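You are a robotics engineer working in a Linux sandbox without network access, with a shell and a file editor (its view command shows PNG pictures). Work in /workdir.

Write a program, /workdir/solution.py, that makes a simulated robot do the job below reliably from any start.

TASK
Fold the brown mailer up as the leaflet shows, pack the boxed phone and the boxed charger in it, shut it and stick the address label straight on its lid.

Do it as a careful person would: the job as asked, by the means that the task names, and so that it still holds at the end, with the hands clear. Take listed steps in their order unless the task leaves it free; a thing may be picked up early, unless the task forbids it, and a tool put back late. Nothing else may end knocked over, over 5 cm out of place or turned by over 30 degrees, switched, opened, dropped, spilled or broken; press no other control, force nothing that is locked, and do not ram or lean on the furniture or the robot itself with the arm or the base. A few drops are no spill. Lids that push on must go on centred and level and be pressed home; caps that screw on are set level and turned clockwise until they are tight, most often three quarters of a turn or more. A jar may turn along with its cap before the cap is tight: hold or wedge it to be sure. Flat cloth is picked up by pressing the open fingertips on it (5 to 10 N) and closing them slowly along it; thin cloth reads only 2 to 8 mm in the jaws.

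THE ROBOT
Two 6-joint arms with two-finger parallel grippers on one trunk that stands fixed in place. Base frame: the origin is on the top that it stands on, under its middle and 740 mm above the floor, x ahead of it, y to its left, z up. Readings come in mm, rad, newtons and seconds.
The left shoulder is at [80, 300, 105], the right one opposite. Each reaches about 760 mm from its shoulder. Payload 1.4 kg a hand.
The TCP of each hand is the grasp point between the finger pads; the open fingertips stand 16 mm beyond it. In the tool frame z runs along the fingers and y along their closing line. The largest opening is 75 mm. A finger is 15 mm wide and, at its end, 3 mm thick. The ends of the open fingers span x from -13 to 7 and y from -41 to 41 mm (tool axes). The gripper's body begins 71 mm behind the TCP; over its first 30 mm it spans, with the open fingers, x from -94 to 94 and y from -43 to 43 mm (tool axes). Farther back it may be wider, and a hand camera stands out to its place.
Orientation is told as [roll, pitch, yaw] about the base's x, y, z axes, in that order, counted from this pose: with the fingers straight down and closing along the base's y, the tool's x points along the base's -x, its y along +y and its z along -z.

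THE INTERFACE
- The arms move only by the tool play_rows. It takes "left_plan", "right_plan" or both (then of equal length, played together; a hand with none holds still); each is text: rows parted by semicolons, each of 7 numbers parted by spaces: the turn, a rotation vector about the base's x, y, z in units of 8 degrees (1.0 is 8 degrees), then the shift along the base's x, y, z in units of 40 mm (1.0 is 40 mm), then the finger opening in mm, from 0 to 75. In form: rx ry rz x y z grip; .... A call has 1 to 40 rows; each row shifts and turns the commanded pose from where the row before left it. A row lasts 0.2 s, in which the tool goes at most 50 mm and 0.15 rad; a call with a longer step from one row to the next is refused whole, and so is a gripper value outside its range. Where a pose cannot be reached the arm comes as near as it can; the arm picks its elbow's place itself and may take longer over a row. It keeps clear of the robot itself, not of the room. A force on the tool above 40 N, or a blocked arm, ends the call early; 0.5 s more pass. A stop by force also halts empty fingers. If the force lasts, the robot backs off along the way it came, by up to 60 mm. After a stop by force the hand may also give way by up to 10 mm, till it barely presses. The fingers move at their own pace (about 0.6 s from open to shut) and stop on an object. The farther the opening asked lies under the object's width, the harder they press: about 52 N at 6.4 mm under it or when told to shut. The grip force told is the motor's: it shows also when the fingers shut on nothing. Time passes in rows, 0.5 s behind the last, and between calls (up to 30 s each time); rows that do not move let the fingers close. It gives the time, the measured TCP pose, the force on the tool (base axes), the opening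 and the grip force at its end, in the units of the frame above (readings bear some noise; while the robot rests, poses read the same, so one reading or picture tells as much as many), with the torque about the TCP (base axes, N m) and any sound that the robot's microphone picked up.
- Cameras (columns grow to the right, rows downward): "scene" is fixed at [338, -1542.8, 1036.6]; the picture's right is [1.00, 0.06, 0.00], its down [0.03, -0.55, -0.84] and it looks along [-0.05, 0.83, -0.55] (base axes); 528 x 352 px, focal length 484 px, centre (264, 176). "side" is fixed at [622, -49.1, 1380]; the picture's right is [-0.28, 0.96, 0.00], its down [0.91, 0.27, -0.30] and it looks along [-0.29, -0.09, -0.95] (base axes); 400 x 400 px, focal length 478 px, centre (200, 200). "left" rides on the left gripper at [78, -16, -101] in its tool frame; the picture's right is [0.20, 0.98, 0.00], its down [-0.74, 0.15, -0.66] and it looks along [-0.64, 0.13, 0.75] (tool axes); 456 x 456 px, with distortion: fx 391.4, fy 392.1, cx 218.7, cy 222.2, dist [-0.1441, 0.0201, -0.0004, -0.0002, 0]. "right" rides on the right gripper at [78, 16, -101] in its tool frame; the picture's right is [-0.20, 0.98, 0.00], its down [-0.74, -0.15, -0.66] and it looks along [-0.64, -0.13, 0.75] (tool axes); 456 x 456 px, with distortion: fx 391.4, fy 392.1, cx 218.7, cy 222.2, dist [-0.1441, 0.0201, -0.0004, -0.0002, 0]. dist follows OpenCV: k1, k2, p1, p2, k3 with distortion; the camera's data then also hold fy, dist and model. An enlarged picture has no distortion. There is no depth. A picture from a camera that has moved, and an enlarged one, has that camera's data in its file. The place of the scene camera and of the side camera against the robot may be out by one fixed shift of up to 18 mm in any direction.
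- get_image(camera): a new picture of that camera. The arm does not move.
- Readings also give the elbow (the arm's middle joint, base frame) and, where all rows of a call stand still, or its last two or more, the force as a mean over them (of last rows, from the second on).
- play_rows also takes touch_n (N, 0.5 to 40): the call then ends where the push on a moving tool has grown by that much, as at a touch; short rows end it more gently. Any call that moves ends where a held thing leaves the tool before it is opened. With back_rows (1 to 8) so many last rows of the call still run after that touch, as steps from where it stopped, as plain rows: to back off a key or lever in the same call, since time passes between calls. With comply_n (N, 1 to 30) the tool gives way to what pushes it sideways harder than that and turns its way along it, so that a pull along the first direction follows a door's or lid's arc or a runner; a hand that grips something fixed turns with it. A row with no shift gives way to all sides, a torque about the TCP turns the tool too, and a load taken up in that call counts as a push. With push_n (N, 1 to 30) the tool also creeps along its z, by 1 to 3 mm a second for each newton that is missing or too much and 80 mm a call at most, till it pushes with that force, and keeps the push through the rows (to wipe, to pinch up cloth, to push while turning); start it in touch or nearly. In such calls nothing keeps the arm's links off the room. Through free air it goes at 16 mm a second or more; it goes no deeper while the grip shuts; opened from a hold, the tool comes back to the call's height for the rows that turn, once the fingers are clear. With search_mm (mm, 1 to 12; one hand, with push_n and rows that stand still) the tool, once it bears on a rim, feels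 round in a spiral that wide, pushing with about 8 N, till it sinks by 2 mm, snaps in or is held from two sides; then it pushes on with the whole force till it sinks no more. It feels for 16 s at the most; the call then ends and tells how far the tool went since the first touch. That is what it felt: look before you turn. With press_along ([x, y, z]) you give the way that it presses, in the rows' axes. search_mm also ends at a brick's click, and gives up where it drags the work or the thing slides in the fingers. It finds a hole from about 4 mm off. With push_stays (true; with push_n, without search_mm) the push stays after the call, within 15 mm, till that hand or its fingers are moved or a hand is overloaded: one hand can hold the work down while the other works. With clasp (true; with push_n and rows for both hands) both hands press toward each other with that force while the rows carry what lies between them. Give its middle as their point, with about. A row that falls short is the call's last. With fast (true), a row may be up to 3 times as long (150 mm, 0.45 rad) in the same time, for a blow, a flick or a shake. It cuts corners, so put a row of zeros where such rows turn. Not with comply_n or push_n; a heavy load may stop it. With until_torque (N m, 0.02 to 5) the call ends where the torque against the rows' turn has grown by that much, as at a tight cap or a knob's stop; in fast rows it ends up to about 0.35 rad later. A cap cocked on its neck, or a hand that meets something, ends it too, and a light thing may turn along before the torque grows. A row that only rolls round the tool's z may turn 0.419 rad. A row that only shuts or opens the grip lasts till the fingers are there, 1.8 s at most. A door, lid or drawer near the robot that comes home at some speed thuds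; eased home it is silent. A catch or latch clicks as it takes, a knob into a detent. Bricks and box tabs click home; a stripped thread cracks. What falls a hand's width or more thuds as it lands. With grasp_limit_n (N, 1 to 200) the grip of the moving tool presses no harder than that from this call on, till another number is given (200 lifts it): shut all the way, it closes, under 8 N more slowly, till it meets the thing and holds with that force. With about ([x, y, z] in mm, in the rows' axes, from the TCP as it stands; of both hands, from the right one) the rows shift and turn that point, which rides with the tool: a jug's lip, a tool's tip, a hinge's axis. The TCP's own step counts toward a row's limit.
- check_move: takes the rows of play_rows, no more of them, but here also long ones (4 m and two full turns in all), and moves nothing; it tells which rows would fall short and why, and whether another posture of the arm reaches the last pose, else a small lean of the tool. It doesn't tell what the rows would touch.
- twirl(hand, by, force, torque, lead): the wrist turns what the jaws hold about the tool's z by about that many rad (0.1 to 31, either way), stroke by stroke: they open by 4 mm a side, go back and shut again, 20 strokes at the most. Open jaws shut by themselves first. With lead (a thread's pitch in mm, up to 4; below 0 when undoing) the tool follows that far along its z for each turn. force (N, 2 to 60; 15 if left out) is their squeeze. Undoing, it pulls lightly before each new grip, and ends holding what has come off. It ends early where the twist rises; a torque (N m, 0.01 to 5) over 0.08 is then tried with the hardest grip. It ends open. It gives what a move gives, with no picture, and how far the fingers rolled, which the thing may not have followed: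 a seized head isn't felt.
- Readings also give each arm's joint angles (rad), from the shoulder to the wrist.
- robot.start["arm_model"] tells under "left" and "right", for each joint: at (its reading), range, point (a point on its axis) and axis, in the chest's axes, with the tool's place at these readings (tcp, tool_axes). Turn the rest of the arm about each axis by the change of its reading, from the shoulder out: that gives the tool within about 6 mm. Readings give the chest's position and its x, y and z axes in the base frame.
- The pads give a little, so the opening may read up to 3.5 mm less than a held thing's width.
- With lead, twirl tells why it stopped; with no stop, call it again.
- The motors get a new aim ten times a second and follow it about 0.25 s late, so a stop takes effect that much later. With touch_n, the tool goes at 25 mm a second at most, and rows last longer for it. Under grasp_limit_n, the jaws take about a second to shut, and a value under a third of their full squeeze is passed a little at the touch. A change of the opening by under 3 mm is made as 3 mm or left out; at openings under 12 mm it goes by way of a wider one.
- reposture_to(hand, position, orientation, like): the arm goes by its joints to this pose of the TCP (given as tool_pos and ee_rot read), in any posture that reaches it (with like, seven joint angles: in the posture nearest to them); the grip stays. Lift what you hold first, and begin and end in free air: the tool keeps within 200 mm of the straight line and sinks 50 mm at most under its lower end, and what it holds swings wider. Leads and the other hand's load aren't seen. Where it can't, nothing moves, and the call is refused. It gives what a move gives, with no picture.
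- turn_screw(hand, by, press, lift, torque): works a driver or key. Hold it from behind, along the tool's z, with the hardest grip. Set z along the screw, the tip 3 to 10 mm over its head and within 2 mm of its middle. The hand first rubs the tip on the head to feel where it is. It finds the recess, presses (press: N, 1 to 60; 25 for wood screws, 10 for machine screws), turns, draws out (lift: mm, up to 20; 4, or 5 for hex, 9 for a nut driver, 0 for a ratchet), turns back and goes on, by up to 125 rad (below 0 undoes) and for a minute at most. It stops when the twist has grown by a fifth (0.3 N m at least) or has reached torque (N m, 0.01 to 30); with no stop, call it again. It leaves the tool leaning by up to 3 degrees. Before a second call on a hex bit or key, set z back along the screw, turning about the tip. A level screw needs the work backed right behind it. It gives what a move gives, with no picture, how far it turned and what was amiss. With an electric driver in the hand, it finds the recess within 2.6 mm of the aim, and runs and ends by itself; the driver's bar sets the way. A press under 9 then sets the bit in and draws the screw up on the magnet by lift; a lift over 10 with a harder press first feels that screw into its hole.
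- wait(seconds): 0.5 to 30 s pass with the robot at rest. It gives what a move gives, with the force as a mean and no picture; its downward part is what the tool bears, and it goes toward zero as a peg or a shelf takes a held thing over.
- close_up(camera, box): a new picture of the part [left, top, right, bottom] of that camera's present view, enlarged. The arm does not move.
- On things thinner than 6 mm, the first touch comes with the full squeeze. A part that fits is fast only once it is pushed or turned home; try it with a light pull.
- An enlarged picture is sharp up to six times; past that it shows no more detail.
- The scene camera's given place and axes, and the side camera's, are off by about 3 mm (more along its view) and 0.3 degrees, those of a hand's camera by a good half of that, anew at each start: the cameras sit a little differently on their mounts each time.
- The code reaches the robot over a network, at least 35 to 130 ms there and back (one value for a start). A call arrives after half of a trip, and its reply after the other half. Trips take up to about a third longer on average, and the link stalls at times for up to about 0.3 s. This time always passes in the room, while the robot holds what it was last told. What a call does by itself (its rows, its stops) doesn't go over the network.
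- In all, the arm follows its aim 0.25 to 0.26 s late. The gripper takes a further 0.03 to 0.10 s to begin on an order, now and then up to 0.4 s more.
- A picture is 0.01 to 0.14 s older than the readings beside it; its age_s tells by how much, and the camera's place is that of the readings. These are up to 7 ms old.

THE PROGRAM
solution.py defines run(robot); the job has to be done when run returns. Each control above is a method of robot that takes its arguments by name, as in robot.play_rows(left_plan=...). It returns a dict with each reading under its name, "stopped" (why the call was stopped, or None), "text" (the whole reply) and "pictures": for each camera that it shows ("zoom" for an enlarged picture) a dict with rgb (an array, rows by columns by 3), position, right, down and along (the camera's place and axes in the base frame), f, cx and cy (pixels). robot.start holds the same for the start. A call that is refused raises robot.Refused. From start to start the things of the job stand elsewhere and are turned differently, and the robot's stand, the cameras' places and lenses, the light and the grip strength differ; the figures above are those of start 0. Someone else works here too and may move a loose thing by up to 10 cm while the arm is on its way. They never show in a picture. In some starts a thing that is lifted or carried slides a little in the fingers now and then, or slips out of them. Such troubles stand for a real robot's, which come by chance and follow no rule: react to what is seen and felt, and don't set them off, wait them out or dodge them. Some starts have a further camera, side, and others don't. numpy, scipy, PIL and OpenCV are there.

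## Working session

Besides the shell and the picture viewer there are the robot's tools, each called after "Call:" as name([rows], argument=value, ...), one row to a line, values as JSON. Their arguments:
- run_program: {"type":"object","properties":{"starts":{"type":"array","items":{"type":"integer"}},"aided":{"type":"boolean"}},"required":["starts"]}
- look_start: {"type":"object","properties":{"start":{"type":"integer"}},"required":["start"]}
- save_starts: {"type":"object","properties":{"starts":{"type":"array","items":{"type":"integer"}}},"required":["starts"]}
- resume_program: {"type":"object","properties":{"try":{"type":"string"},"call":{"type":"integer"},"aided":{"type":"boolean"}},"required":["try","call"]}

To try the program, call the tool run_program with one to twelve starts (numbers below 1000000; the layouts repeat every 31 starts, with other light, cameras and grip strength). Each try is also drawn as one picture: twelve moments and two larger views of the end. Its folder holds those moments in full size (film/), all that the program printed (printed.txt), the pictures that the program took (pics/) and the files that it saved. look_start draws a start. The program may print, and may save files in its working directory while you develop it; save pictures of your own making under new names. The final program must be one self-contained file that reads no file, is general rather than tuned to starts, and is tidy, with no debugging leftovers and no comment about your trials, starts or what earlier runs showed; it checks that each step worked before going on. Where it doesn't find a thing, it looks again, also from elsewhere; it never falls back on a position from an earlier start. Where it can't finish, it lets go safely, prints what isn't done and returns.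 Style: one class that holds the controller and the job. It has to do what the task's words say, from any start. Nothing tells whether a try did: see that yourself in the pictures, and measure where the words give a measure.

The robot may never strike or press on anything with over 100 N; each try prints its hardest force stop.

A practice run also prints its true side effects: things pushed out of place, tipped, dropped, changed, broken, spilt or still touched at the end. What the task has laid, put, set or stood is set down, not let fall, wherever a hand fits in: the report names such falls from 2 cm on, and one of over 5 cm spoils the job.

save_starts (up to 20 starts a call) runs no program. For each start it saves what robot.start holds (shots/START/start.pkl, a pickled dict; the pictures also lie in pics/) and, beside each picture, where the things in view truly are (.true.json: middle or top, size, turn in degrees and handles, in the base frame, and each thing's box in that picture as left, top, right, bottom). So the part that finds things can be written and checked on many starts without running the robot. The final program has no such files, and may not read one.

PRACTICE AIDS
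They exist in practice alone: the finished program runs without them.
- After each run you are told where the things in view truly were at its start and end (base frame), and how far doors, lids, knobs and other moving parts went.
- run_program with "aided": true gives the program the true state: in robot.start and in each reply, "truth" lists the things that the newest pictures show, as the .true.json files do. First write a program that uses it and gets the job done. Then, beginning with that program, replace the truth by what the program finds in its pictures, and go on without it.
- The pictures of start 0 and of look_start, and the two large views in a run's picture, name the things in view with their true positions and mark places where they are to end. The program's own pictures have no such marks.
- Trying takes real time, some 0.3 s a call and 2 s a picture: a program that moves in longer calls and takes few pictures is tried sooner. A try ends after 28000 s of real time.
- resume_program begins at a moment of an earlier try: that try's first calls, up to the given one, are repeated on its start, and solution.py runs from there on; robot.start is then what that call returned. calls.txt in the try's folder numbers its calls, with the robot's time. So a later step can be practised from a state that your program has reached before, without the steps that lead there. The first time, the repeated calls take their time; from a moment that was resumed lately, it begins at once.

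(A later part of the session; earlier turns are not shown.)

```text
truly, parts that move: brown mailer front wall turns from 90 (shut) to 0 (open) degrees: 0 at the start, 0 to 143.6 on the way, 89.7 at the end; brown mailer left front ear turns from 90 (shut) to 0 (open) degrees: -0 at the start, -20.7 to 150.1 on the way, 89.6 at the end; brown mailer right front ear turns from 90 (shut) to 0 (open) degrees: -0 at the start, -20.7 to 167 on the way, 89.6 at the end; brown mailer left outer wall turns from 90 (shut) to 0 (open) degrees: 0 at the start, 0 to 90.4 on the way, 89.6 at the end; brown mailer left wall top turns from 90 (shut) to 0 (open) degrees: 0 at the start, -0.1 to 100.4 on the way, 82.8 at the end; brown mailer right outer wall turns from 90 (shut) to 0 (open) degrees: 0 at the start, 0 to 90.5 on the way, 89.6 at the end; brown mailer left inner wall turns from 90 (shut) to 0 (open) degrees: 0 at the start, -0.1 to 111.5 on the way, 96.5 at the end; brown mailer back wall turns from 90 (shut) to 0 (open) degrees: -0 at the start, -0.1 to 159.9 on the way, 90.7 at the end

start 383: the program ran to its end; ended at 1279 s after 556 calls; force stops 0; side effects: none; picture: runs/115_start383/film.png
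truly, at the start (base frame, mm): brown mailer middle [303.0, -208.0, 2.0], turned 90.0 degrees; boxed phone middle [272.0, -644.0, 9.0], turned 174.0 degrees; brown mailer inside top [299.0, -208.0, 3.0], turned 90.0 degrees; boxed charger middle [180.0, -541.0, 10.0], turned -75.0 degrees; address label middle [371.0, 167.0, 75.0], turned 85.0 degrees; brown mailer left front ear middle [399.0, -343.0, 2.0], turned to 0.0 degrees (shut 90.0, open 0.0); brown mailer front wall middle [400.0, -208.0, 2.0], turned to 0.0 degrees (shut 90.0, open 0.0); brown mailer left outer wall middle [302.0, -348.0, 2.0], turned to 0.0 degrees (shut 90.0, open 0.0); label feeder middle [333.0, 170.0, 38.0], turned 85.0 degrees; brown mailer left wall top middle [302.0, -383.0, 2.0], turned to 0.0 degrees (shut 90.0, open 0.0); brown mailer left inner wall middle [302.0, -417.0, 2.0], turned to 0.0 degrees (shut 90.0, open 0.0); brown mailer left back ear middle [206.0, -342.0, 2.0], turned to 0.0 degrees (shut 90.0, open 0.0); brown mailer back wall middle [204.0, -208.0, 2.0], turned to -0.0 degrees (shut 90.0, open 0.0); brown mailer right front ear middle [400.0, -73.0, 2.0], turned to 0.0 degrees (shut 90.0, open 0.0); brown mailer right outer wall middle [303.0, -68.0, 2.0], turned to 0.0 degrees (shut 90.0, open 0.0); brown mailer right wall top middle [303.0, -33.0, 2.0], turned to 0.0 degrees (shut 90.0, open 0.0)
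truly, at the end (base frame, mm): brown mailer middle [342.0, -126.0, 2.0], turned 41.0 degrees; boxed phone middle [340.0, -132.0, 12.0], turned -140.0 degrees; brown mailer inside top [339.0, -123.0, 3.0], turned 41.0 degrees; address label middle [355.0, -115.0, 64.0], turned 41.0 degrees; label feeder middle [333.0, 170.0, 38.0], turned 85.0 degrees; brown mailer left wall top middle [262.0, -195.0, 65.0], turned to 81.4 degrees (shut 90.0, open 0.0); brown mailer left front ear middle [286.0, -223.0, 32.0], turned to 89.6 degrees (shut 90.0, open 0.0); brown mailer front wall middle [385.0, -177.0, 33.0], turned to 89.3 degrees (shut 90.0, open 0.0); brown mailer tuck flap middle [383.0, -175.0, 32.0], turned to 88.7 degrees (shut 90.0, open 0.0); brown mailer left lid wing middle [271.0, -188.0, 39.0], turned to 97.6 degrees (shut 90.0, open 0.0); brown mailer left inner wall middle [265.0, -192.0, 35.0], turned to 97.9 degrees (shut 90.0, open 0.0); brown mailer left outer wall middle [260.0, -197.0, 33.0], turned to 89.6 degrees (shut 90.0, open 0.0); brown mailer lid middle [342.0, -126.0, 62.0], turned to 90.9 degrees (shut 90.0, open 0.0); brown mailer left back ear middle [239.0, -168.0, 31.0], turned to 89.6 degrees (shut 90.0, open 0.0); brown mailer right wall top middle [422.0, -58.0, 65.0], turned to 81.9 degrees (shut 90.0, open 0.0); brown mailer right front ear middle [446.0, -86.0, 32.0], turned to 89.7 degrees (shut 90.0, open 0.0)
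truly, parts that move: brown mailer left front ear turns from 90 (shut) to 0 (open) degrees: 0 at the start, -47.9 to 150.5 on the way, 89.6 at the end; brown mailer front wall turns from 90 (shut) to 0 (open) degrees: 0 at the start, 0 to 151.8 on the way, 89.3 at the end; brown mailer left outer wall turns from 90 (shut) to 0 (open) degrees: 0 at the start, 0 to 90.4 on the way, 89.6 at the end; brown mailer left wall top turns from 90 (shut) to 0 (open) degrees: 0 at the start, -0.1 to 99.8 on the way, 81.4 at the end; brown mailer left inner wall turns from 90 (shut) to 0 (open) degrees: 0 at the start, -0.1 to 111 on the way, 97.9 at the end; brown mailer left back ear turns from 90 (shut) to 0 (open) degrees: 0 at the start, -78 to 143.1 on the way, 89.6 at the end; brown mailer back wall turns from 90 (shut) to 0 (open) degrees: -0 at the start, -0.1 to 161 on the way, 91.1 at the end; brown mailer right front ear turns from 90 (shut) to 0 (open) degrees: 0 at the start, -47.9 to 170.2 on the way, 89.7 at the end

start 385: the program ran to its end; ended at 1267 s after 560 calls; force stops 0; side effects: none; picture: runs/115_start385/film.png
truly, at the start (base frame, mm): brown mailer middle [262.0, 17.0, 2.0], turned 92.0 degrees; boxed phone middle [286.0, -343.0, 9.0], turned -174.0 degrees; brown mailer inside top [258.0, 16.0, 3.0], turned 92.0 degrees; boxed charger middle [173.0, -410.0, 10.0], turned 87.0 degrees; address label middle [367.0, 341.0, 75.0], turned 83.0 degrees; label feeder middle [330.0, 346.0, 38.0], turned 83.0 degrees; brown mailer right front ear middle [354.0, 155.0, 2.0], turned to -0.0 degrees (shut 90.0, open 0.0); brown mailer right inner wall middle [254.0, 226.0, 2.0], turned to 0.0 degrees (shut 90.0, open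 0.0); brown mailer left inner wall middle [270.0, -193.0, 2.0], turned to 0.0 degrees (shut 90.0, open 0.0); brown mailer right wall top middle [255.0, 191.0, 2.0], turned to 0.0 degrees (shut 90.0, open 0.0); brown mailer left front ear middle [364.0, -115.0, 2.0], turned to -0.0 degrees (shut 90.0, open 0.0); brown mailer left wall top middle [268.0, -158.0, 2.0], turned to 0.0 degrees (shut 90.0, open 0.0); brown mailer right outer wall middle [257.0, 156.0, 2.0], turned to 0.0 degrees (shut 90.0, open 0.0); brown mailer left outer wall middle [267.0, -123.0, 2.0], turned to 0.0 degrees (shut 90.0, open 0.0); brown mailer front wall middle [360.0, 20.0, 2.0], turned to 0.0 degrees (shut 90.0, open 0.0); brown mailer right back ear middle [160.0, 148.0, 2.0], turned to 0.0 degrees (shut 90.0, open 0.0)
truly, at the end (base frame, mm): brown mailer middle [337.0, -9.0, 2.0], turned 123.0 degrees; boxed phone middle [340.0, -4.0, 12.0], turned 123.0 degrees; brown mailer inside top [334.0, -12.0, 3.0], turned 123.0 degrees; boxed charger middle [339.0, -3.0, 31.0], turned 123.0 degrees; address label middle [325.0, 7.0, 64.0], turned -58.0 degrees; brown mailer left wall top middle [394.0, -98.0, 65.0], turned to 82.4 degrees (shut 90.0, open 0.0); label feeder middle [329.0, 346.0, 38.0], turned 83.0 degrees; brown mailer left back ear middle [364.0, -117.0, 31.0], turned to 89.6 degrees (shut 90.0, open 0.0); brown mailer right wall top middle [280.0, 79.0, 65.0], turned to 82.0 degrees (shut 90.0, open 0.0); brown mailer left outer wall middle [396.0, -101.0, 33.0], turned to 89.6 degrees (shut 90.0, open 0.0); brown mailer left lid wing middle [389.0, -89.0, 39.0], turned to 96.0 degrees (shut 90.0, open 0.0); brown mailer left inner wall middle [392.0, -95.0, 34.0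], turned to 96.9 degrees (shut 90.0, open 0.0); brown mailer right front ear middle [311.0, 99.0, 32.0], turned to 89.6 degrees (shut 90.0, open 0.0); brown mailer left front ear middle [425.0, -78.0, 32.0], turned to 89.6 degrees (shut 90.0, open 0.0); brown mailer right outer wall middle [278.0, 82.0, 33.0], turned to 89.6 degrees (shut 90.0, open 0.0); brown mailer right lid wing middle [286.0, 69.0, 39.0], turned to 97.9 degrees (shut 90.0, open 0.0)
truly, parts that move: brown mailer right front ear turns from 90 (shut) to 0 (open) degrees: -0 at the start, -72.3 to 163.8 on the way, 89.6 at the end; brown mailer right inner wall turns from 90 (shut) to 0 (open) degrees: 0 at the start, 0 to 111.2 on the way, 97.3 at the end; brown mailer left inner wall turns from 90 (shut) to 0 (open) degrees: 0 at the start, 0 to 111.6 on the way, 96.9 at the end; brown mailer right wall top turns from 90 (shut) to 0 (open) degrees: 0 at the start, 0 to 100.1 on the way, 82 at the end; brown mailer left front ear turns from 90 (shut) to 0 (open) degrees: -0 at the start, -72.3 to 154.5 on the way, 89.6 at the end; brown mailer left wall top turns from 90 (shut) to 0 (open) degrees: 0 at the start, 0 to 100.2 on the way, 82.4 at the end; brown mailer right outer wall turns from 90 (shut) to 0 (open) degrees: 0 at the start, 0 to 90.4 on the way, 89.6 at the end; brown mailer left outer wall turns from 90 (shut) to 0 (open) degrees: 0 at the start, -0.1 to 90.4 on the way, 89.6 at the end

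start 388: the program ran to its end; ended at 1268 s after 545 calls; force stops 0; side effects: none; picture: runs/115_start388/film.png
truly, at the start (base frame, mm): brown mailer middle [305.0, -149.0, 2.0], turned 94.0 degrees; boxed phone middle [281.0, -654.0, 9.0], turned 83.0 degrees; brown mailer inside top [301.0, -149.0, 3.0], turned 94.0 degrees; boxed charger middle [167.0, -546.0, 10.0], turned 27.0 degrees; address label middle [355.0, 155.0, 75.0], turned 71.0 degrees; brown mailer left front ear middle [411.0, -277.0, 2.0], turned to 0.0 degrees (shut 90.0, open 0.0); brown mailer left outer wall middle [314.0, -289.0, 2.0], turned to 0.0 degrees (shut 90.0, open 0.0); brown mailer left wall top middle [317.0, -323.0, 2.0], turned to 0.0 degrees (shut 90.0, open 0.0); brown mailer left inner wall middle [319.0, -358.0, 2.0], turned to 0.0 degrees (shut 90.0, open 0.0); label feeder middle [319.0, 167.0, 38.0], turned 71.0 degrees; brown mailer front wall middle [403.0, -142.0, 2.0], turned to 0.0 degrees (shut 90.0, open 0.0); brown mailer left back ear middle [218.0, -290.0, 2.0], turned to 0.0 degrees (shut 90.0, open 0.0); brown mailer back wall middle [207.0, -156.0, 2.0], turned to -0.0 degrees (shut 90.0, open 0.0); brown mailer right inner wall middle [291.0, 60.0, 2.0], turned to -0.0 degrees (shut 90.0, open 0.0); brown mailer left lid wing middle [118.0, -282.0, 2.0], turned to 0.0 degrees (shut 90.0, open 0.0); brown mailer right wall top middle [293.0, 26.0, 2.0], turned to -0.0 degrees (shut 90.0, open 0.0)
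truly, at the end (base frame, mm): brown mailer middle [338.0, -128.0, 2.0], turned 40.0 degrees; boxed phone middle [338.0, -133.0, 12.0], turned -140.0 degrees; brown mailer inside top [335.0, -125.0, 3.0], turned 40.0 degrees; address label middle [350.0, -114.0, 64.0], turned 40.0 degrees; label feeder middle [319.0, 167.0, 38.0], turned 71.0 degrees; brown mailer left wall top middle [257.0, -196.0, 65.0], turned to 81.0 degrees (shut 90.0, open 0.0); brown mailer left front ear middle [281.0, -224.0, 32.0], turned to 89.6 degrees (shut 90.0, open 0.0); brown mailer front wall middle [380.0, -180.0, 33.0], turned to 89.2 degrees (shut 90.0, open 0.0); brown mailer tuck flap middle [378.0, -178.0, 32.0], turned to 88.8 degrees (shut 90.0, open 0.0); brown mailer left lid wing middle [266.0, -189.0, 39.0], turned to 97.5 degrees (shut 90.0, open 0.0); brown mailer left inner wall middle [260.0, -193.0, 35.0], turned to 98.3 degrees (shut 90.0, open 0.0); brown mailer lid middle [337.0, -128.0, 62.0], turned to 90.8 degrees (shut 90.0, open 0.0); brown mailer left outer wall middle [254.0, -198.0, 33.0], turned to 89.6 degrees (shut 90.0, open 0.0); brown mailer left back ear middle [234.0, -168.0, 31.0], turned to 89.6 degrees (shut 90.0, open 0.0); brown mailer right back ear middle [395.0, -33.0, 31.0], turned to 89.6 degrees (shut 90.0, open 0.0); brown mailer right wall top middle [418.0, -61.0, 65.0], turned to 83.8 degrees (shut 90.0, open 0.0)
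truly, parts that move: brown mailer left front ear turns from 90 (shut) to 0 (open) degrees: 0 at the start, -41.1 to 148.5 on the way, 89.6 at the end; brown mailer left outer wall turns from 90 (shut) to 0 (open) degrees: 0 at the start, 0 to 90.6 on the way, 89.6 at the end; brown mailer left wall top turns from 90 (shut) to 0 (open) degrees: 0 at the start, 0 to 94.8 on the way, 81 at the end; brown mailer left inner wall turns from 90 (shut) to 0 (open) degrees: 0 at the start, 0 to 107.3 on the way, 98.3 at the end; brown mailer front wall turns from 90 (shut) to 0 (open) degrees: 0 at the start, 0 to 150 on the way, 89.2 at the end; brown mailer left back ear turns from 90 (shut) to 0 (open) degrees: 0 at the start, -78.8 to 143.3 on the way, 89.6 at the end; brown mailer back wall turns from 90 (shut) to 0 (open) degrees: -0 at the start, -0.1 to 161.7 on the way, 91.2 at the end; brown mailer right inner wall turns from 90 (shut) to 0 (open) degrees: -0 at the start, -0.2 to 110.4 on the way, 95.5 at the end

start 389: the program ran to its end; ended at 1300 s after 555 calls; force stops 0; side effects: none; picture: runs/115_start389/film.png
truly, at the start (base frame, mm): brown mailer middle [282.0, -210.0, 2.0], turned 107.0 degrees; boxed phone middle [276.0, -653.0, 9.0], turned 87.0 degrees; brown mailer inside top [278.0, -211.0, 3.0], turned 107.0 degrees; boxed charger middle [161.0, -545.0, 10.0], turned 152.0 degrees; address label middle [251.0, 169.0, 75.0], turned 90.0 degrees; brown mailer left front ear middle [413.0, -312.0, 2.0], turned to -0.0 degrees (shut 90.0, open 0.0); brown mailer left outer wall middle [322.0, -344.0, 2.0], turned to 0.0 degrees (shut 90.0, open 0.0); brown mailer left wall top middle [332.0, -378.0, 2.0],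 turned to 0.0 degrees (shut 90.0, open 0.0); brown mailer front wall middle [376.0, -182.0, 2.0], turned to 0.0 degrees (shut 90.0, open 0.0); brown mailer left inner wall middle [342.0, -410.0, 2.0], turned to 0.0 degrees (shut 90.0, open 0.0); brown mailer left back ear middle [228.0, -367.0, 2.0], turned to 0.0 degrees (shut 90.0, open 0.0); label feeder middle [213.0, 169.0, 38.0], turned 90.0 degrees; brown mailer back wall middle [188.0, -238.0, 2.0], turned to -0.0 degrees (shut 90.0, open 0.0); brown mailer right front ear middle [336.0, -53.0, 2.0], turned to -0.0 degrees (shut 90.0, open 0.0); brown mailer right outer wall middle [242.0, -76.0, 2.0], turned to 0.0 degrees (shut 90.0, open 0.0); brown mailer left lid wing middle [129.0, -382.0, 2.0], turned to 0.0 degrees (shut 90.0, open 0.0)
truly, at the end (base frame, mm): brown mailer middle [329.0, -97.0, 2.0], turned 46.0 degrees; boxed phone middle [331.0, -100.0, 12.0], turned -133.0 degrees; brown mailer inside top [326.0, -94.0, 3.0], turned 46.0 degrees; boxed charger middle [329.0, -102.0, 31.0], turned -134.0 degrees; address label middle [342.0, -79.0, 64.0], turned 44.0 degrees; label feeder middle [213.0, 169.0, 38.0], turned 90.0 degrees; brown mailer right back ear middle [376.0, 4.0, 31.0], turned to 89.6 degrees (shut 90.0, open 0.0); brown mailer right wall top middle [402.0, -21.0, 65.0], turned to 82.9 degrees (shut 90.0, open 0.0); brown mailer right outer wall middle [405.0, -19.0, 33.0], turned to 89.6 degrees (shut 90.0, open 0.0); brown mailer right inner wall middle [400.0, -24.0, 34.0], turned to 96.4 degrees (shut 90.0, open 0.0); brown mailer right lid wing middle [395.0, -29.0, 39.0], turned to 96.8 degrees (shut 90.0, open 0.0); brown mailer right front ear middle [429.0, -47.0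, 32.0], turned to 89.6 degrees (shut 90.0, open 0.0); brown mailer back wall middle [282.0, -51.0, 33.0], turned to 91.1 degrees (shut 90.0, open 0.0); brown mailer left front ear middle [282.0, -198.0, 32.0], turned to 89.6 degrees (shut 90.0, open 0.0); brown mailer left wall top middle [256.0, -172.0, 65.0], turned to 82.2 degrees (shut 90.0, open 0.0); brown mailer lid middle [329.0, -96.0, 62.0], turned to 90.9 degrees (shut 90.0, open 0.0)
truly, parts that move: brown mailer left front ear turns from 90 (shut) to 0 (open) degrees: -0 at the start, -69.5 to 152.4 on the way, 89.6 at the end; brown mailer left outer wall turns from 90 (shut) to 0 (open) degrees: 0 at the start, -0.4 to 90.4 on the way, 89.6 at the end; brown mailer left wall top turns from 90 (shut) to 0 (open) degrees: 0 at the start, 0 to 100.1 on the way, 82.2 at the end; brown mailer front wall turns from 90 (shut) to 0 (open) degrees: 0 at the start, 0 to 158.3 on the way, 89.3 at the end; brown mailer left inner wall turns from 90 (shut) to 0 (open) degrees: 0 at the start, -0.1 to 110.2 on the way, 97.1 at the end; brown mailer left back ear turns from 90 (shut) to 0 (open) degrees: 0 at the start, -74.7 to 144.2 on the way, 89.6 at the end; brown mailer back wall turns from 90 (shut) to 0 (open) degrees: -0 at the start, -0 to 160 on the way, 91.1 at the end; brown mailer right front ear turns from 90 (shut) to 0 (open) degrees: -0 at the start, -69.5 to 165.1 on the way, 89.6 at the end

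start 390: the program ran to its end; ended at 1352 s after 578 calls; force stops 0; side effects: none; picture: runs/115_start390/film.png
truly, at the start (base frame, mm): brown mailer middle [260.0, -190.0, 2.0], turned 110.0 degrees; boxed phone middle [315.0, -612.0, 9.0], turned -95.0 degrees; brown mailer inside top [256.0, -191.0, 3.0], turned 110.0 degrees; boxed charger middle [194.0, -588.0, 10.0], turned -41.0 degrees; address label middle [176.0, 144.0, 75.0], turned 107.0 degrees; brown mailer left front ear middle [396.0, -284.0, 2.0], turned to -0.0 degrees (shut 90.0, open 0.0); brown mailer left outer wall middle [307.0, -321.0, 2.0], turned to 0.0 degrees (shut 90.0, open 0.0); brown mailer left wall top middle [319.0, -354.0, 2.0], turned to 0.0 degrees (shut 90.0, open 0.0); brown mailer left inner wall middle [330.0, -386.0, 2.0], turned to 0.0 degrees (shut 90.0, open 0.0); brown mailer front wall middle [352.0, -156.0, 2.0], turned to 0.0 degrees (shut 90.0, open 0.0); brown mailer left back ear middle [214.0, -349.0, 2.0], turned to 0.0 degrees (shut 90.0, open 0.0); brown mailer back wall middle [167.0, -223.0, 2.0], turned to -0.0 degrees (shut 90.0, open 0.0); brown mailer right front ear middle [305.0, -30.0, 2.0], turned to -0.0 degrees (shut 90.0, open 0.0); brown mailer left lid wing middle [116.0, -369.0, 2.0], turned to 0.0 degrees (shut 90.0, open 0.0); label feeder middle [140.0, 133.0, 38.0], turned 107.0 degrees; brown mailer right outer wall middle [212.0, -58.0, 2.0], turned to 0.0 degrees (shut 90.0, open 0.0)
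truly, at the end (base frame, mm): brown mailer middle [336.0, -56.0, 2.0], turned 47.0 degrees; boxed phone middle [337.0, -63.0, 12.0], turned 47.0 degrees; brown mailer inside top [333.0, -53.0, 3.0], turned 47.0 degrees; boxed charger middle [335.0, -63.0, 31.0], turned 47.0 degrees; address label middle [348.0, -40.0, 64.0], turned 46.0 degrees; brown mailer right back ear middle [382.0, 45.0, 31.0], turned to 89.6 degrees (shut 90.0, open 0.0); brown mailer right wall top middle [408.0, 21.0, 65.0], turned to 83.2 degrees (shut 90.0, open 0.0); brown mailer right outer wall middle [411.0, 23.0, 33.0], turned to 89.6 degrees (shut 90.0, open 0.0); brown mailer right inner wall middle [406.0, 18.0, 34.0], turned to 96.1 degrees (shut 90.0, open 0.0); brown mailer right lid wing middle [400.0, 12.0, 39.0], turned to 98.2 degrees (shut 90.0, open 0.0); label feeder middle [140.0, 133.0, 38.0], turned 107.0 degrees; brown mailer right front ear middle [435.0, -5.0, 32.0], turned to 89.6 degrees (shut 90.0, open 0.0); brown mailer back wall middle [288.0, -11.0, 33.0], turned to 90.8 degrees (shut 90.0, open 0.0); brown mailer lid middle [336.0, -55.0, 62.0], turned to 91.3 degrees (shut 90.0, open 0.0); brown mailer left front ear middle [291.0, -158.0, 32.0], turned to 89.6 degrees (shut 90.0, open 0.0); brown mailer left wall top middle [264.0, -133.0, 65.0], turned to 83.0 degrees (shut 90.0, open 0.0)
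truly, parts that move: brown mailer left front ear turns from 90 (shut) to 0 (open) degrees: -0 at the start, -76.6 to 158.9 on the way, 89.6 at the end; brown mailer left outer wall turns from 90 (shut) to 0 (open) degrees: 0 at the start, -0.1 to 90.4 on the way, 89.6 at the end; brown mailer left wall top turns from 90 (shut) to 0 (open) degrees: 0 at the start, 0 to 100.2 on the way, 83 at the end; brown mailer left inner wall turns from 90 (shut) to 0 (open) degrees: 0 at the start, 0 to 111.2 on the way, 96.4 at the end; brown mailer front wall turns from 90 (shut) to 0 (open) degrees: 0 at the start, 0 to 160.9 on the way, 89.7 at the end; brown mailer left back ear turns from 90 (shut) to 0 (open) degrees: 0 at the start, -74.5 to 147 on the way, 89.6 at the end; brown mailer back wall turns from 90 (shut) to 0 (open) degrees: -0 at the start, -0 to 160.9 on the way, 90.8 at the end; brown mailer right front ear turns from 90 (shut) to 0 (open) degrees: -0 at the start, -77 to 163.6 on the way, 89.6 at the end

start 391: the program ran to its end; ended at 1294 s after 545 calls; force stops 1, the hardest at 40 N; side effects: none; picture: runs/115_start391/film.png
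truly, at the start (base frame, mm): brown mailer middle [256.0, -159.0, 2.0], turned 66.0 degrees; boxed phone middle [310.0, -454.0, 9.0], turned -15.0 degrees; brown mailer inside top [252.0, -157.0, 3.0], turned 66.0 degrees; boxed charger middle [158.0, -498.0, 10.0], turned 69.0 degrees; address label middle [257.0, 256.0, 75.0], turned 88.0 degrees; brown mailer left front ear middle [290.0, -321.0, 2.0], turned to -0.0 degrees (shut 90.0, open 0.0); brown mailer front wall middle [345.0, -198.0, 2.0], turned to 0.0 degrees (shut 90.0, open 0.0); label feeder middle [219.0, 258.0, 38.0], turned 88.0 degrees; brown mailer left outer wall middle [199.0, -287.0, 2.0], turned to 0.0 degrees (shut 90.0, open 0.0); brown mailer left wall top middle [185.0, -319.0, 2.0], turned to 0.0 degrees (shut 90.0, open 0.0); brown mailer right front ear middle [398.0, -75.0, 2.0], turned to -0.0 degrees (shut 90.0, open 0.0); brown mailer left inner wall middle [171.0, -350.0, 2.0], turned to 0.0 degrees (shut 90.0, open 0.0); brown mailer right inner wall middle [340.0, 32.0, 2.0], turned to 0.0 degrees (shut 90.0, open 0.0); brown mailer right outer wall middle [312.0, -31.0, 2.0], turned to 0.0 degrees (shut 90.0, open 0.0); brown mailer left back ear middle [113.0, -243.0, 2.0], turned to 0.0 degrees (shut 90.0, open 0.0); brown mailer back wall middle [166.0, -119.0, 2.0], turned to -0.0 degrees (shut 90.0, open 0.0)
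truly, at the end (base frame, mm): brown mailer middle [337.0, -23.0, 2.0], turned 111.0 degrees; boxed phone middle [341.0, -17.0, 12.0], turned -70.0 degrees; brown mailer inside top [333.0, -24.0, 3.0], turned 111.0 degrees; boxed charger middle [337.0, -12.0, 31.0], turned 111.0 degrees; address label middle [328.0, -2.0, 64.0], turned 110.0 degrees; label feeder middle [219.0, 258.0, 38.0], turned 88.0 degrees; brown mailer right wall top middle [299.0, 75.0, 65.0], turned to 84.0 degrees (shut 90.0, open 0.0); brown mailer right front ear middle [333.0, 88.0, 32.0], turned to 89.6 degrees (shut 90.0, open 0.0); brown mailer right outer wall middle [298.0, 79.0, 33.0], turned to 89.6 degrees (shut 90.0, open 0.0); brown mailer left wall top middle [374.0, -121.0, 65.0], turned to 82.1 degrees (shut 90.0, open 0.0); brown mailer right inner wall middle [300.0, 72.0, 34.0], turned to 95.3 degrees (shut 90.0, open 0.0); brown mailer right lid wing middle [303.0, 66.0, 39.0], turned to 94.9 degrees (shut 90.0, open 0.0); brown mailer left back ear middle [340.0, -134.0, 31.0], turned to 89.6 degrees (shut 90.0, open 0.0); brown mailer left outer wall middle [375.0, -124.0, 33.0], turned to 89.6 degrees (shut 90.0, open 0.0); brown mailer left inner wall middle [373.0, -118.0, 34.0], turned to 97.2 degrees (shut 90.0, open 0.0); brown mailer right back ear middle [265.0, 62.0, 31.0], turned to 89.6 degrees (shut 90.0, open 0.0)
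truly, parts that move: brown mailer left front ear turns from 90 (shut) to 0 (open) degrees: -0 at the start, -76.3 to 154 on the way, 89.6 at the end; brown mailer front wall turns from 90 (shut) to 0 (open) degrees: 0 at the start, 0 to 160.7 on the way, 89.5 at the end; brown mailer left outer wall turns from 90 (shut) to 0 (open) degrees: 0 at the start, 0 to 90.5 on the way, 89.6 at the end; brown mailer left wall top turns from 90 (shut) to 0 (open) degrees: 0 at the start, -0.1 to 99.9 on the way, 82.1 at the end; brown mailer right front ear turns from 90 (shut) to 0 (open) degrees: -0 at the start, -76.3 to 163.1 on the way, 89.6 at the end; brown mailer left inner wall turns from 90 (shut) to 0 (open) degrees: 0 at the start, -0.1 to 111.2 on the way, 97.2 at the end; brown mailer right inner wall turns from 90 (shut) to 0 (open) degrees: 0 at the start, -0.1 to 110.6 on the way, 95.3 at the end; brown mailer right outer wall turns from 90 (shut) to 0 (open) degrees: 0 at the start, -0.1 to 90.4 on the way, 89.6 at the end

start 392: the program ran to its end; ended at 1378 s after 598 calls; force stops 0; side effects: none; picture: runs/115_start392/film.png
truly, at the start (base frame, mm): brown mailer middle [291.0, -220.0, 2.0], turned 84.0 degrees; boxed phone middle [280.0, -664.0, 9.0], turned 86.0 degrees; brown mailer inside top [287.0, -220.0, 3.0], turned 84.0 degrees; boxed charger middle [131.0, -609.0, 10.0], turned 67.0 degrees; address label middle [302.0, 176.0, 75.0], turned 83.0 degrees; brown mailer front wall middle [388.0, -229.0, 2.0], turned to 0.0 degrees (shut 90.0, open 0.0); brown mailer left front ear middle [374.0, -363.0, 2.0], turned to -0.0 degrees (shut 90.0, open 0.0); brown mailer left outer wall middle [277.0, -359.0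, 2.0], turned to 0.0 degrees (shut 90.0, open 0.0); label feeder middle [264.0, 180.0, 38.0], turned 83.0 degrees; brown mailer left wall top middle [274.0, -394.0, 2.0], turned to 0.0 degrees (shut 90.0, open 0.0); brown mailer left inner wall middle [271.0, -428.0, 2.0], turned to 0.0 degrees (shut 90.0, open 0.0); brown mailer right front ear middle [400.0, -95.0, 2.0], turned to -0.0 degrees (shut 90.0, open 0.0); brown mailer left back ear middle [181.0, -345.0, 2.0], turned to 0.0 degrees (shut 90.0, open 0.0); brown mailer back wall middle [193.0, -211.0, 2.0], turned to -0.0 degrees (shut 90.0, open 0.0); brown mailer right outer wall middle [304.0, -81.0, 2.0], turned to 0.0 degrees (shut 90.0, open 0.0); brown mailer right wall top middle [308.0, -46.0, 2.0], turned to 0.0 degrees (shut 90.0, open 0.0)
truly, at the end (base frame, mm): brown mailer middle [321.0, -101.0, 2.0], turned 50.0 degrees; boxed phone middle [326.0, -104.0, 12.0], turned -131.0 degrees; brown mailer inside top [318.0, -98.0, 3.0], turned 50.0 degrees; boxed charger middle [323.0, -108.0, 31.0], turned -131.0 degrees; address label middle [332.0, -86.0, 64.0], turned 50.0 degrees; label feeder middle [264.0, 181.0, 38.0], turned 83.0 degrees; brown mailer right wall top middle [388.0, -20.0, 65.0], turned to 83.3 degrees (shut 90.0, open 0.0); brown mailer right back ear middle [361.0, 3.0, 31.0], turned to 89.6 degrees (shut 90.0, open 0.0); brown mailer right outer wall middle [391.0, -18.0, 33.0], turned to 89.6 degrees (shut 90.0, open 0.0); brown mailer right inner wall middle [386.0, -23.0, 34.0], turned to 96.0 degrees (shut 90.0, open 0.0); brown mailer right lid wing middle [382.0, -29.0, 39.0], turned to 95.8 degrees (shut 90.0, open 0.0); brown mailer right front ear middle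 [417.0, -44.0, 32.0], turned to 89.6 degrees (shut 90.0, open 0.0); brown mailer back wall middle [270.0, -58.0, 33.0], turned to 91.1 degrees (shut 90.0, open 0.0); brown mailer left front ear middle [281.0, -205.0, 32.0], turned to 89.6 degrees (shut 90.0, open 0.0); brown mailer lid middle [320.0, -101.0, 62.0], turned to 91.0 degrees (shut 90.0, open 0.0); brown mailer left wall top middle [253.0, -181.0, 65.0], turned to 81.8 degrees (shut 90.0, open 0.0)
truly, parts that move: brown mailer front wall turns from 90 (shut) to 0 (open) degrees: 0 at the start, 0 to 161.5 on the way, 89.3 at the end; brown mailer left front ear turns from 90 (shut) to 0 (open) degrees: -0 at the start, -78.8 to 164.7 on the way, 89.6 at the end; brown mailer left outer wall turns from 90 (shut) to 0 (open) degrees: 0 at the start, 0 to 90.5 on the way, 89.6 at the end; brown mailer left wall top turns from 90 (shut) to 0 (open) degrees: 0 at the start, -0.1 to 100 on the way, 81.8 at the end; brown mailer left inner wall turns from 90 (shut) to 0 (open) degrees: 0 at the start, -0.2 to 113 on the way, 97.5 at the end; brown mailer right front ear turns from 90 (shut) to 0 (open) degrees: -0 at the start, -78.8 to 160.9 on the way, 89.6 at the end; brown mailer left back ear turns from 90 (shut) to 0 (open) degrees: 0 at the start, -71.5 to 155.6 on the way, 89.6 at the end; brown mailer back wall turns from 90 (shut) to 0 (open) degrees: -0 at the start, -0.2 to 159 on the way, 91.1 at the end

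start 394: the program ran to its end; ended at 1433 s after 609 calls; force stops 0; side effects: none; picture: runs/115_start394/film.png
truly, at the start (base frame, mm): brown mailer middle [265.0, -153.0, 2.0], turned 74.0 degrees; boxed phone middle [280.0, -602.0, 9.0], turned -102.0 degrees; brown mailer inside top [262.0, -152.0, 3.0], turned 74.0 degrees; boxed charger middle [152.0, -495.0, 10.0], turned -33.0 degrees; address label middle [180.0, 131.0, 75.0], turned 102.0 degrees; brown mailer left front ear middle [321.0, -309.0, 2.0], turned to -0.0 degrees (shut 90.0, open 0.0); brown mailer front wall middle [359.0, -180.0, 2.0], turned to 0.0 degrees (shut 90.0, open 0.0); brown mailer left outer wall middle [227.0, -287.0, 2.0], turned to -0.0 degrees (shut 90.0, open 0.0); brown mailer left wall top middle [217.0, -321.0, 2.0], turned to 0.0 degrees (shut 90.0, open 0.0); brown mailer left inner wall middle [208.0, -354.0, 2.0], turned to 0.0 degrees (shut 90.0, open 0.0); brown mailer right front ear middle [395.0, -50.0, 2.0], turned to -0.0 degrees (shut 90.0, open 0.0); brown mailer right inner wall middle [323.0, 48.0, 2.0], turned to 0.0 degrees (shut 90.0, open 0.0); brown mailer left back ear middle [135.0, -256.0, 2.0], turned to 0.0 degrees (shut 90.0, open 0.0); brown mailer back wall middle [171.0, -126.0, 2.0], turned to 0.0 degrees (shut 90.0, open 0.0); brown mailer right outer wall middle [304.0, -18.0, 2.0], turned to -0.0 degrees (shut 90.0, open 0.0); brown mailer right wall top middle [313.0, 15.0, 2.0], turned to 0.0 degrees (shut 90.0, open 0.0)
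truly, at the end (base frame, mm): brown mailer middle [329.0, -10.0, 2.0], turned 118.0 degrees; boxed phone middle [329.0, -1.0, 12.0], turned -63.0 degrees; brown mailer inside top [326.0, -12.0, 3.0], turned 118.0 degrees; boxed charger middle [331.0, -3.0, 31.0], turned -62.0 degrees; address label middle [321.0, 7.0, 64.0], turned 118.0 degrees; brown mailer left wall top middle [379.0, -103.0, 65.0], turned to 81.3 degrees (shut 90.0, open 0.0); brown mailer left back ear middle [347.0, -120.0, 31.0], turned to 89.6 degrees (shut 90.0, open 0.0); brown mailer left outer wall middle [380.0, -106.0, 33.0], turned to 89.6 degrees (shut 90.0, open 0.0); brown mailer left inner wall middle [377.0, -100.0, 35.0], turned to 98.0 degrees (shut 90.0, open 0.0); brown mailer left lid wing middle [374.0, -94.0, 39.0], turned to 94.9 degrees (shut 90.0, open 0.0); brown mailer left front ear middle [411.0, -86.0, 32.0], turned to 89.6 degrees (shut 90.0, open 0.0); brown mailer lid middle [329.0, -10.0, 62.0], turned to 90.9 degrees (shut 90.0, open 0.0); brown mailer back wall middle [271.0, -41.0, 33.0], turned to 91.1 degrees (shut 90.0, open 0.0); brown mailer right wall top middle [280.0, 83.0, 65.0], turned to 83.8 degrees (shut 90.0, open 0.0); brown mailer tuck flap middle [386.0, 20.0, 32.0], turned to 88.7 degrees (shut 90.0, open 0.0); brown mailer right front ear middle [313.0, 100.0, 32.0], turned to 89.6 degrees (shut 90.0, open 0.0)
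truly, parts that move: brown mailer left front ear turns from 90 (shut) to 0 (open) degrees: -0 at the start, -76.8 to 169.2 on the way, 89.6 at the end; brown mailer front wall turns from 90 (shut) to 0 (open) degrees: 0 at the start, 0 to 160.7 on the way, 89.3 at the end; brown mailer left outer wall turns from 90 (shut) to 0 (open) degrees: -0 at the start, -0 to 90.5 on the way, 89.6 at the end; brown mailer left wall top turns from 90 (shut) to 0 (open) degrees: 0 at the start, 0 to 99.9 on the way, 81.3 at the end; brown mailer left inner wall turns from 90 (shut) to 0 (open) degrees: 0 at the start, -0.1 to 111.1 on the way, 98 at the end; brown mailer right front ear turns from 90 (shut) to 0 (open) degrees: -0 at the start, -76.8 to 158.9 on the way, 89.6 at the end; brown mailer right inner wall turns from 90 (shut) to 0 (open) degrees: 0 at the start, 0 to 108.7 on the way, 95.5 at the end; brown mailer left back ear turns from 90 (shut) to 0 (open) degrees: 0 at the start, -68.5 to 149.1 on the way, 89.6 at the end

start 395: the program ran to its end; ended at 1338 s after 531 calls; force stops 0; side effects: none; picture: runs/115_start395/film.png
truly, at the start (base frame, mm): brown mailer middle [280.0, -226.0, 2.0], turned 114.0 degrees; boxed phone middle [290.0, -663.0, 9.0], turned 82.0 degrees; brown mailer inside top [276.0, -227.0, 3.0], turned 114.0 degrees; boxed charger middle [167.0, -636.0, 10.0], turned -29.0 degrees; address label middle [215.0, 122.0, 75.0], turned 88.0 degrees; brown mailer left front ear middle [423.0, -310.0, 2.0], turned to -0.0 degrees (shut 90.0, open 0.0); brown mailer left outer wall middle [336.0, -354.0, 2.0], turned to 0.0 degrees (shut 90.0, open 0.0); brown mailer left wall top middle [350.0, -385.0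, 2.0], turned to 0.0 degrees (shut 90.0, open 0.0); brown mailer front wall middle [369.0, -186.0, 2.0], turned to 0.0 degrees (shut 90.0, open 0.0); brown mailer left inner wall middle [364.0, -417.0, 2.0], turned to 0.0 degrees (shut 90.0, open 0.0); brown mailer left back ear middle [246.0, -388.0, 2.0], turned to 0.0 degrees (shut 90.0, open 0.0); brown mailer back wall middle [190.0, -265.0, 2.0], turned to -0.0 degrees (shut 90.0, open 0.0); brown mailer right front ear middle [314.0, -63.0, 2.0], turned to -0.0 degrees (shut 90.0, open 0.0); brown mailer right outer wall middle [223.0, -97.0, 2.0], turned to 0.0 degrees (shut 90.0, open 0.0); label feeder middle [177.0, 124.0, 38.0], turned 88.0 degrees; brown mailer left lid wing middle [149.0, -415.0, 2.0], turned to 0.0 degrees (shut 90.0, open 0.0)
truly, at the end (base frame, mm): brown mailer middle [333.0, -97.0, 2.0], turned 40.0 degrees; boxed phone middle [336.0, -98.0, 12.0], turned -140.0 degrees; brown mailer inside top [331.0, -94.0, 3.0], turned 40.0 degrees; boxed charger middle [333.0, -101.0, 31.0], turned 40.0 degrees; address label middle [349.0, -85.0, 64.0], turned 39.0 degrees; label feeder middle [177.0, 124.0, 38.0], turned 88.0 degrees; brown mailer right back ear middle [391.0, -2.0, 31.0], turned to 89.6 degrees (shut 90.0, open 0.0); brown mailer right wall top middle [414.0, -30.0, 65.0], turned to 82.9 degrees (shut 90.0, open 0.0); brown mailer right outer wall middle [417.0, -28.0, 33.0], turned to 89.6 degrees (shut 90.0, open 0.0); brown mailer right inner wall middle [411.0, -33.0, 34.0], turned to 96.4 degrees (shut 90.0, open 0.0); brown mailer right lid wing middle [405.0, -37.0, 39.0], turned to 97.8 degrees (shut 90.0, open 0.0); brown mailer back wall middle [291.0, -46.0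, 33.0], turned to 90.7 degrees (shut 90.0, open 0.0); brown mailer right front ear middle [438.0, -59.0, 32.0], turned to 89.6 degrees (shut 90.0, open 0.0); brown mailer lid middle [333.0, -97.0, 62.0], turned to 91.4 degrees (shut 90.0, open 0.0); brown mailer left front ear middle [276.0, -193.0, 32.0], turned to 89.6 degrees (shut 90.0, open 0.0); brown mailer left wall top middle [252.0, -164.0, 65.0], turned to 83.4 degrees (shut 90.0, open 0.0)
truly, parts that move: brown mailer left front ear turns from 90 (shut) to 0 (open) degrees: -0 at the start, -70.5 to 157.1 on the way, 89.6 at the end; brown mailer left outer wall turns from 90 (shut) to 0 (open) degrees: 0 at the start, -0.1 to 90.5 on the way, 89.6 at the end; brown mailer left wall top turns from 90 (shut) to 0 (open) degrees: 0 at the start, 0 to 100.3 on the way, 83.4 at the end; brown mailer front wall turns from 90 (shut) to 0 (open) degrees: 0 at the start, 0 to 158.5 on the way, 89.7 at the end; brown mailer left inner wall turns from 90 (shut) to 0 (open) degrees: 0 at the start, 0 to 110.1 on the way, 95.9 at the end; brown mailer left back ear turns from 90 (shut) to 0 (open) degrees: 0 at the start, -75.8 to 144.4 on the way, 89.6 at the end; brown mailer back wall turns from 90 (shut) to 0 (open) degrees: -0 at the start, -0.1 to 160.8 on the way, 90.7 at the end; brown mailer right front ear turns from 90 (shut) to 0 (open) degrees: -0 at the start, -70.5 to 164.5 on the way, 89.6 at the end
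```

```bash
cd /workdir; cat lg.sh; tail -45 runs/115_start376/log.txt | cut -c1-220; cat runs/115_start376/printed.txt
```

```text
#!/bin/bash
# lg.sh run-prefix [grep pattern]
for d in /workdir/runs/$1*; do echo "--- $(basename $d)"; cut -c1-${W:-170} $d/log.txt | sed 's/\. / /g; s/\.\]/]/g; s/  */ /g; s/\[ /[/g' | grep -E "${2:-.}"; done
  T#412 1014s  [ 315.   35. -175.] flap=65 w+=97
== 13 fold a wing #413 1018s
#413 1018s do l cost 1.0/0.0 hold [-10. -30.   7.] z [-0.2 -0.1 -1. ]
  T#438 1074s  [ 316.   36. -175.] w-=98
== 14 pack the phone #439 1077s
#439 1077s carry l[66. 25. 36.] to [318.   6. -35.]
  T#450 1122s  [319.   3. -35.] 
  at #455 1131s True  [ 0.9 -0.7  0.2
#459 1139s do r cost 0.7/0.7
  T#469 1155s  [319.   3. -35.] 
== 15 pack the charger #470 1160s
  at #476 1170s True  [1.1 0.8 0.2
   >> #477 1173s left hand out of reach: row 6 (row 6: the arm would meet the other arm; short by 4.0 mm and 0.0 rad)
  SETBACK #478 1175s RuntimeError('the fingers missed the charger') attempt:1923>pack:1798>pick_up:1786>require:327
  T#482 1183s  [319.   3. -35.] 
  at #487 1196s True  [2.5 0.9 0.5
   >> #488 1199s left hand out of reach: row 6 (row 6: the arm would meet the other arm; short by 6.0 mm and 0.0 rad)
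  SETBACK #489 1201s RuntimeError('the fingers missed the charger') attempt:1923>pack:1798>pick_up:1786>require:327
  T#493 1210s  [319.   3. -35.] 
  at #497 1221s True  [2.  1.  0.8
   >> #498 1224s left hand out of reach: row 6 (row 6: the arm would meet the other arm; short by 6.0 mm and 0.0 rad)
  SETBACK #499 1226s RuntimeError('the fingers missed the charger') attempt:1923>pack:1798>pick_up:1786>require:327
  T#503 1234s  [319.   3. -35.] 
  at #508 1247s True  [2.6 0.  0.6
   >> #509 1250s left hand out of reach: row 6 (row 6: the arm would meet the other arm; short by 5.0 mm and 0.0 rad)
  SETBACK #510 1252s RuntimeError('the fingers missed the charger') attempt:1923>pack:1798>pick_up:1786>require:327
  T#514 1260s  [319.   3. -35.] 
  at #518 1271s True  [1.4 0.7 0.5
   >> #519 1274s left hand out of reach: row 6 (row 6: the arm would meet the other arm; short by 7.0 mm and 0.0 rad)
  SETBACK #520 1276s RuntimeError('the fingers missed the charger') attempt:1923>pack:1798>pick_up:1786>require:327
  T#524 1284s  [319.   3. -35.] 
  at #528 1295s True  [ 1.4 -0.5  0.2
   >> #529 1298s left hand out of reach: row 5 (row 5: the arm would meet the other arm; short by 6.0 mm and 0.0 rad)
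  SETBACK #530 1300s RuntimeError('the fingers missed the charger') attempt:1923>pack:1798>pick_up:1786>require:327
  T#534 1307s  [319.   3. -35.] 
  at #539 1318s True  [ 0.1 -0.8 -0.6
   >> #540 1321s left hand out of reach: row 6 (row 6: the arm would meet the other arm; short by 6.0 mm and 0.0 rad)
  SETBACK #541 1322s RuntimeError('the fingers missed the charger') attempt:1923>pack:1798>pick_up:1786>require:327
  T#545 1331s  [319.   3. -35.] 
  at #549 1341s True  [2.5 1.5 0.8
   >> #550 1344s left hand out of reach: row 6 (row 6: the arm would meet the other arm; short by 4.0 mm and 0.0 rad)
  SETBACK #551 1346s RuntimeError('the fingers missed the charger') attempt:1923>pack:1798>pick_up:1786>require:327
NOTE Giving up: cannot pack the charger: the fingers missed the charger.
NOTE Not done: packing the charger, shutting the mailer, sticking the label on straight.
end #551 1346s real 1749 cpu 170
```

```bash
cd /workdir; for d in runs/115_*; do echo "## $d"; grep -E "SETBACK|NOTE|seek|  label|^end|TILT|>>" $d/log.txt | grep -v "heard" | cut -c1-200 | head -14; done
```

```text
## runs/115_start375
  seek label #44 73s
   >> #107 225s right hand out of reach: row 3 (row 3: the arm would meet the other arm; short by 3.0 mm and 0.035 rad)
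  SETBACK #109 231s RuntimeError('the right arm was stopped on its way') attempt:1923>follow:2117>follow:1460>travel:705
   >> #126 283s the left forearm leant on something, up to 11 N
   >> #250 616s stopped in row 1 (left hand): the held thing left the tool
   >> #253 619s stopped in row 2 (left hand): the held thing left the tool
   >> #352 857s stopped in row 2 (right hand): the held thing left the tool
   >> #362 875s stopped in row 5 (right hand): the held thing left the tool
   >> #456 1107s right hand out of reach: row 31 (row 31: the arm can't take that pose from this posture; short by 19.0 mm and 0.07 rad)
   >> #497 1199s stopped in row 3 (left hand): the held thing left the tool
  SETBACK #586 1417s RuntimeError('the charger slipped from the fingers') attempt:1923>pack:1798>pick_up:1784>move:2101>move:543>take:2023>take:487
  seek charger #590 1426s
  label [-1.  14.2 -2.2] [-1.1 14.8 64. ] -1.0 2
  label [-1.  14.2 -2.2] [-1.1 14.8 64. ] -1.0 2
## runs/115_start376
   >> #237 589s stopped in row 2 (left hand): the held thing left the tool
   >> #248 610s stopped in row 5 (left hand): the held thing left the tool
   >> #344 841s stopped in row 5 (right hand): the held thing left the tool
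   >> #477 1173s left hand out of reach: row 6 (row 6: the arm would meet the other arm; short by 4.0 mm and 0.0 rad)
  SETBACK #478 1175s RuntimeError('the fingers missed the charger') attempt:1923>pack:1798>pick_up:1786>require:327
   >> #488 1199s left hand out of reach: row 6 (row 6: the arm would meet the other arm; short by 6.0 mm and 0.0 rad)
  SETBACK #489 1201s RuntimeError('the fingers missed the charger') attempt:1923>pack:1798>pick_up:1786>require:327
   >> #498 1224s left hand out of reach: row 6 (row 6: the arm would meet the other arm; short by 6.0 mm and 0.0 rad)
  SETBACK #499 1226s RuntimeError('the fingers missed the charger') attempt:1923>pack:1798>pick_up:1786>require:327
   >> #509 1250s left hand out of reach: row 6 (row 6: the arm would meet the other arm; short by 5.0 mm and 0.0 rad)
  SETBACK #510 1252s RuntimeError('the fingers missed the charger') attempt:1923>pack:1798>pick_up:1786>require:327
   >> #519 1274s left hand out of reach: row 6 (row 6: the arm would meet the other arm; short by 7.0 mm and 0.0 rad)
  SETBACK #520 1276s RuntimeError('the fingers missed the charger') attempt:1923>pack:1798>pick_up:1786>require:327
   >> #529 1298s left hand out of reach: row 5 (row 5: the arm would meet the other arm; short by 6.0 mm and 0.0 rad)
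## runs/115_start381
   >> #136 305s stopped in row 2 (left hand): the force on the tool passed its limit at 40 N
   >> #216 526s stopped in row 2 (left hand): the held thing left the tool
   >> #220 530s stopped in row 2 (left hand): the held thing left the tool
   >> #313 755s stopped in row 2 (right hand): the held thing left the tool
   >> #323 774s stopped in row 4 (right hand): the held thing left the tool
  label [-1.5 20.  -2.4] [-1.4 19.9 65. ] -2.0 4
  label [-1.1 19.4 -2.1] [-1.4 19.9 64. ] -2.0 2
end #579 1340s real 1797 cpu 148
## runs/115_start383
   >> #99 216s the left forearm leant on something, up to 13 N
   >> #223 532s stopped in row 2 (left hand): the held thing left the tool
   >> #227 538s stopped in row 2 (left hand): the held thing left the tool
   >> #235 554s stopped in row 4 (left hand): the held thing left the tool
   >> #321 749s stopped in row 2 (right hand): the held thing left the tool
   >> #331 767s stopped in row 6 (right hand): the held thing left the tool
  label [-0.9 17.8  1.2] [ 0.2 17.  64. ] 0.0 2
  label [-0.9 17.8  1.2] [ 0.2 17.  64. ] 0.0 2
end #556 1278s real 1768 cpu 162
## runs/115_start385
   >> #220 512s stopped in row 1 (left hand): the held thing left the tool
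   >> #223 516s stopped in row 2 (left hand): the held thing left the tool
   >> #234 534s stopped in row 4 (left hand): the held thing left the tool
   >> #322 732s stopped in row 2 (right hand): the held thing left the tool
   >> #332 750s stopped in row 5 (right hand): the held thing left the tool
  label [-1.7 20.3 -1.2] [-2.7 19.7 64. ] -1.0 2
  label [-1.4 20.2 -1.2] [-1.3 20.  64. ] -1.0 2
end #560 1267s real 1651 cpu 158
## runs/115_start388
   >> #95 210s the left forearm leant on something, up to 13 N
   >> #307 732s stopped in row 2 (right hand): the held thing left the tool
   >> #318 751s stopped in row 5 (right hand): the held thing left the tool
  label [-3.1 19.  -0.3] [-3.  18.2 64. ] 0.0 2
  label [-3.  19.  -0.3] [-3.  18.2 64. ] 0.0 2
end #545 1268s real 1732 cpu 161
## runs/115_start389
   >> #215 531s stopped in row 2 (left hand): the held thing left the tool
   >> #219 536s stopped in row 2 (left hand): the held thing left the tool
   >> #227 553s stopped in row 4 (left hand): the held thing left the tool
  label [-3.8 21.6 -1.9] [-3.9 21.3 65. ] -2.0 2
  label [-3.1 21.4 -2.1] [-3.2 22.  64. ] -2.0 2
end #555 1300s real 1826 cpu 162
## runs/115_start390
   >> #253 588s stopped in row 1 (left hand): the held thing left the tool
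  label [-1.7 18.7 -0.7] [-2.1 19.9 64. ] -1.0 2
  label [-1.7 18.8 -0.7] [-2.1 19.9 64. ] -1.0 2
end #578 1351s real 1814 cpu 157
## runs/115_start391
   >> #228 538s stopped in row 1 (left hand): the held thing left the tool
   >> #232 545s stopped in row 10 (left hand): the force on the tool passed its limit at 40 N
   >> #317 754s stopped in row 2 (right hand): the held thing left the tool
   >> #320 758s stopped in row 2 (right hand): the held thing left the tool
   >> #326 773s stopped in row 5 (right hand): the held thing left the tool
  label [-1.7 22.8 -0.7] [-0.9 22.8 64. ] -1.0 2
  label [-1.3 22.8 -0.7] [-0.9 22.8 64. ] -1.0 2
end #545 1294s real 1766 cpu 161
## runs/115_start392
   >> #333 786s stopped in row 2 (left hand): the held thing left the tool
   >> #344 806s stopped in row 5 (left hand): the held thing left the tool
  SETBACK #469 1114s RuntimeError('the phone was moved') attempt:1923>pack:1798>pick_up:1777>come_near:1749>require:327
  SETBACK #478 1127s RuntimeError('the phone was moved') attempt:1923>pack:1798>pick_up:1777>come_near:1749>require:327
  label [-1.6 18.5 -0.1] [-1.2 18.6 64. ] 0.0 2
  label [-1.3 18.4 -0.2] [-1.2 18.6 64. ] 0.0 2
end #598 1377s real 1904 cpu 155
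## runs/115_start394
   >> #117 249s the right forearm leant on something, up to 4 N
   >> #190 446s left hand out of reach: row 12 (row 12: joint 4 at its end (1 is at the shoulder); short by 26.0 mm and 0.052 rad)
   >> #214 503s stopped in row 2 (right hand): the held thing left the tool
   >> #225 522s stopped in row 5 (right hand): the held thing left the tool
   >> #280 637s left hand out of reach: row 14 (row 14: the arm can't take that pose from this posture; short by 10.0 mm and 0.035 rad)
   >> #281 638s left hand out of reach: row 1 (row 1: the arm can't take that pose from this posture; short by 5.0 mm and 0.017 rad) | stopped in row 1 (left hand): the arm was blocked
   >> #282 640s stopped in row 1 (left hand): the arm was blocked
  SETBACK #282 640s RuntimeError('the left arm was stopped on its way') attempt:1923>follow:2117>follow:1460>travel:705
   >> #284 646s stopped in row 14 (left hand): the arm was blocked
   >> #297 668s left hand out of reach: row 1 (row 1: the arm can't take that pose from this posture; short by 8.0 mm and 0.017 rad) | stopped in row 1 (left hand): the arm was blocked
   >> #324 744s stopped in row 2 (left hand): the held thing left the tool
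   >> #329 752s stopped in row 1 (left hand): the held thing left the tool
   >> #338 769s stopped in row 5 (left hand): the held thing left the tool
   >> #397 905s right hand out of reach: row 8 (row 8: the arm would meet the other arm; short by 6.0 mm and 0.017 rad)
## runs/115_start395
   >> #210 536s stopped in row 2 (left hand): the held thing left the tool
   >> #221 556s stopped in row 6 (left hand): the held thing left the tool
   >> #301 770s stopped in row 2 (right hand): the held thing left the tool
   >> #311 789s stopped in row 6 (right hand): the held thing left the tool
  label [-0.2 19.7 -0.8] [ 0.4 19.2 64. ] -1.0 2
  label [-0.1 19.7 -0.9] [ 1.1 20.  64. ] -1.0 2
end #531 1338s real 1730 cpu 153
```

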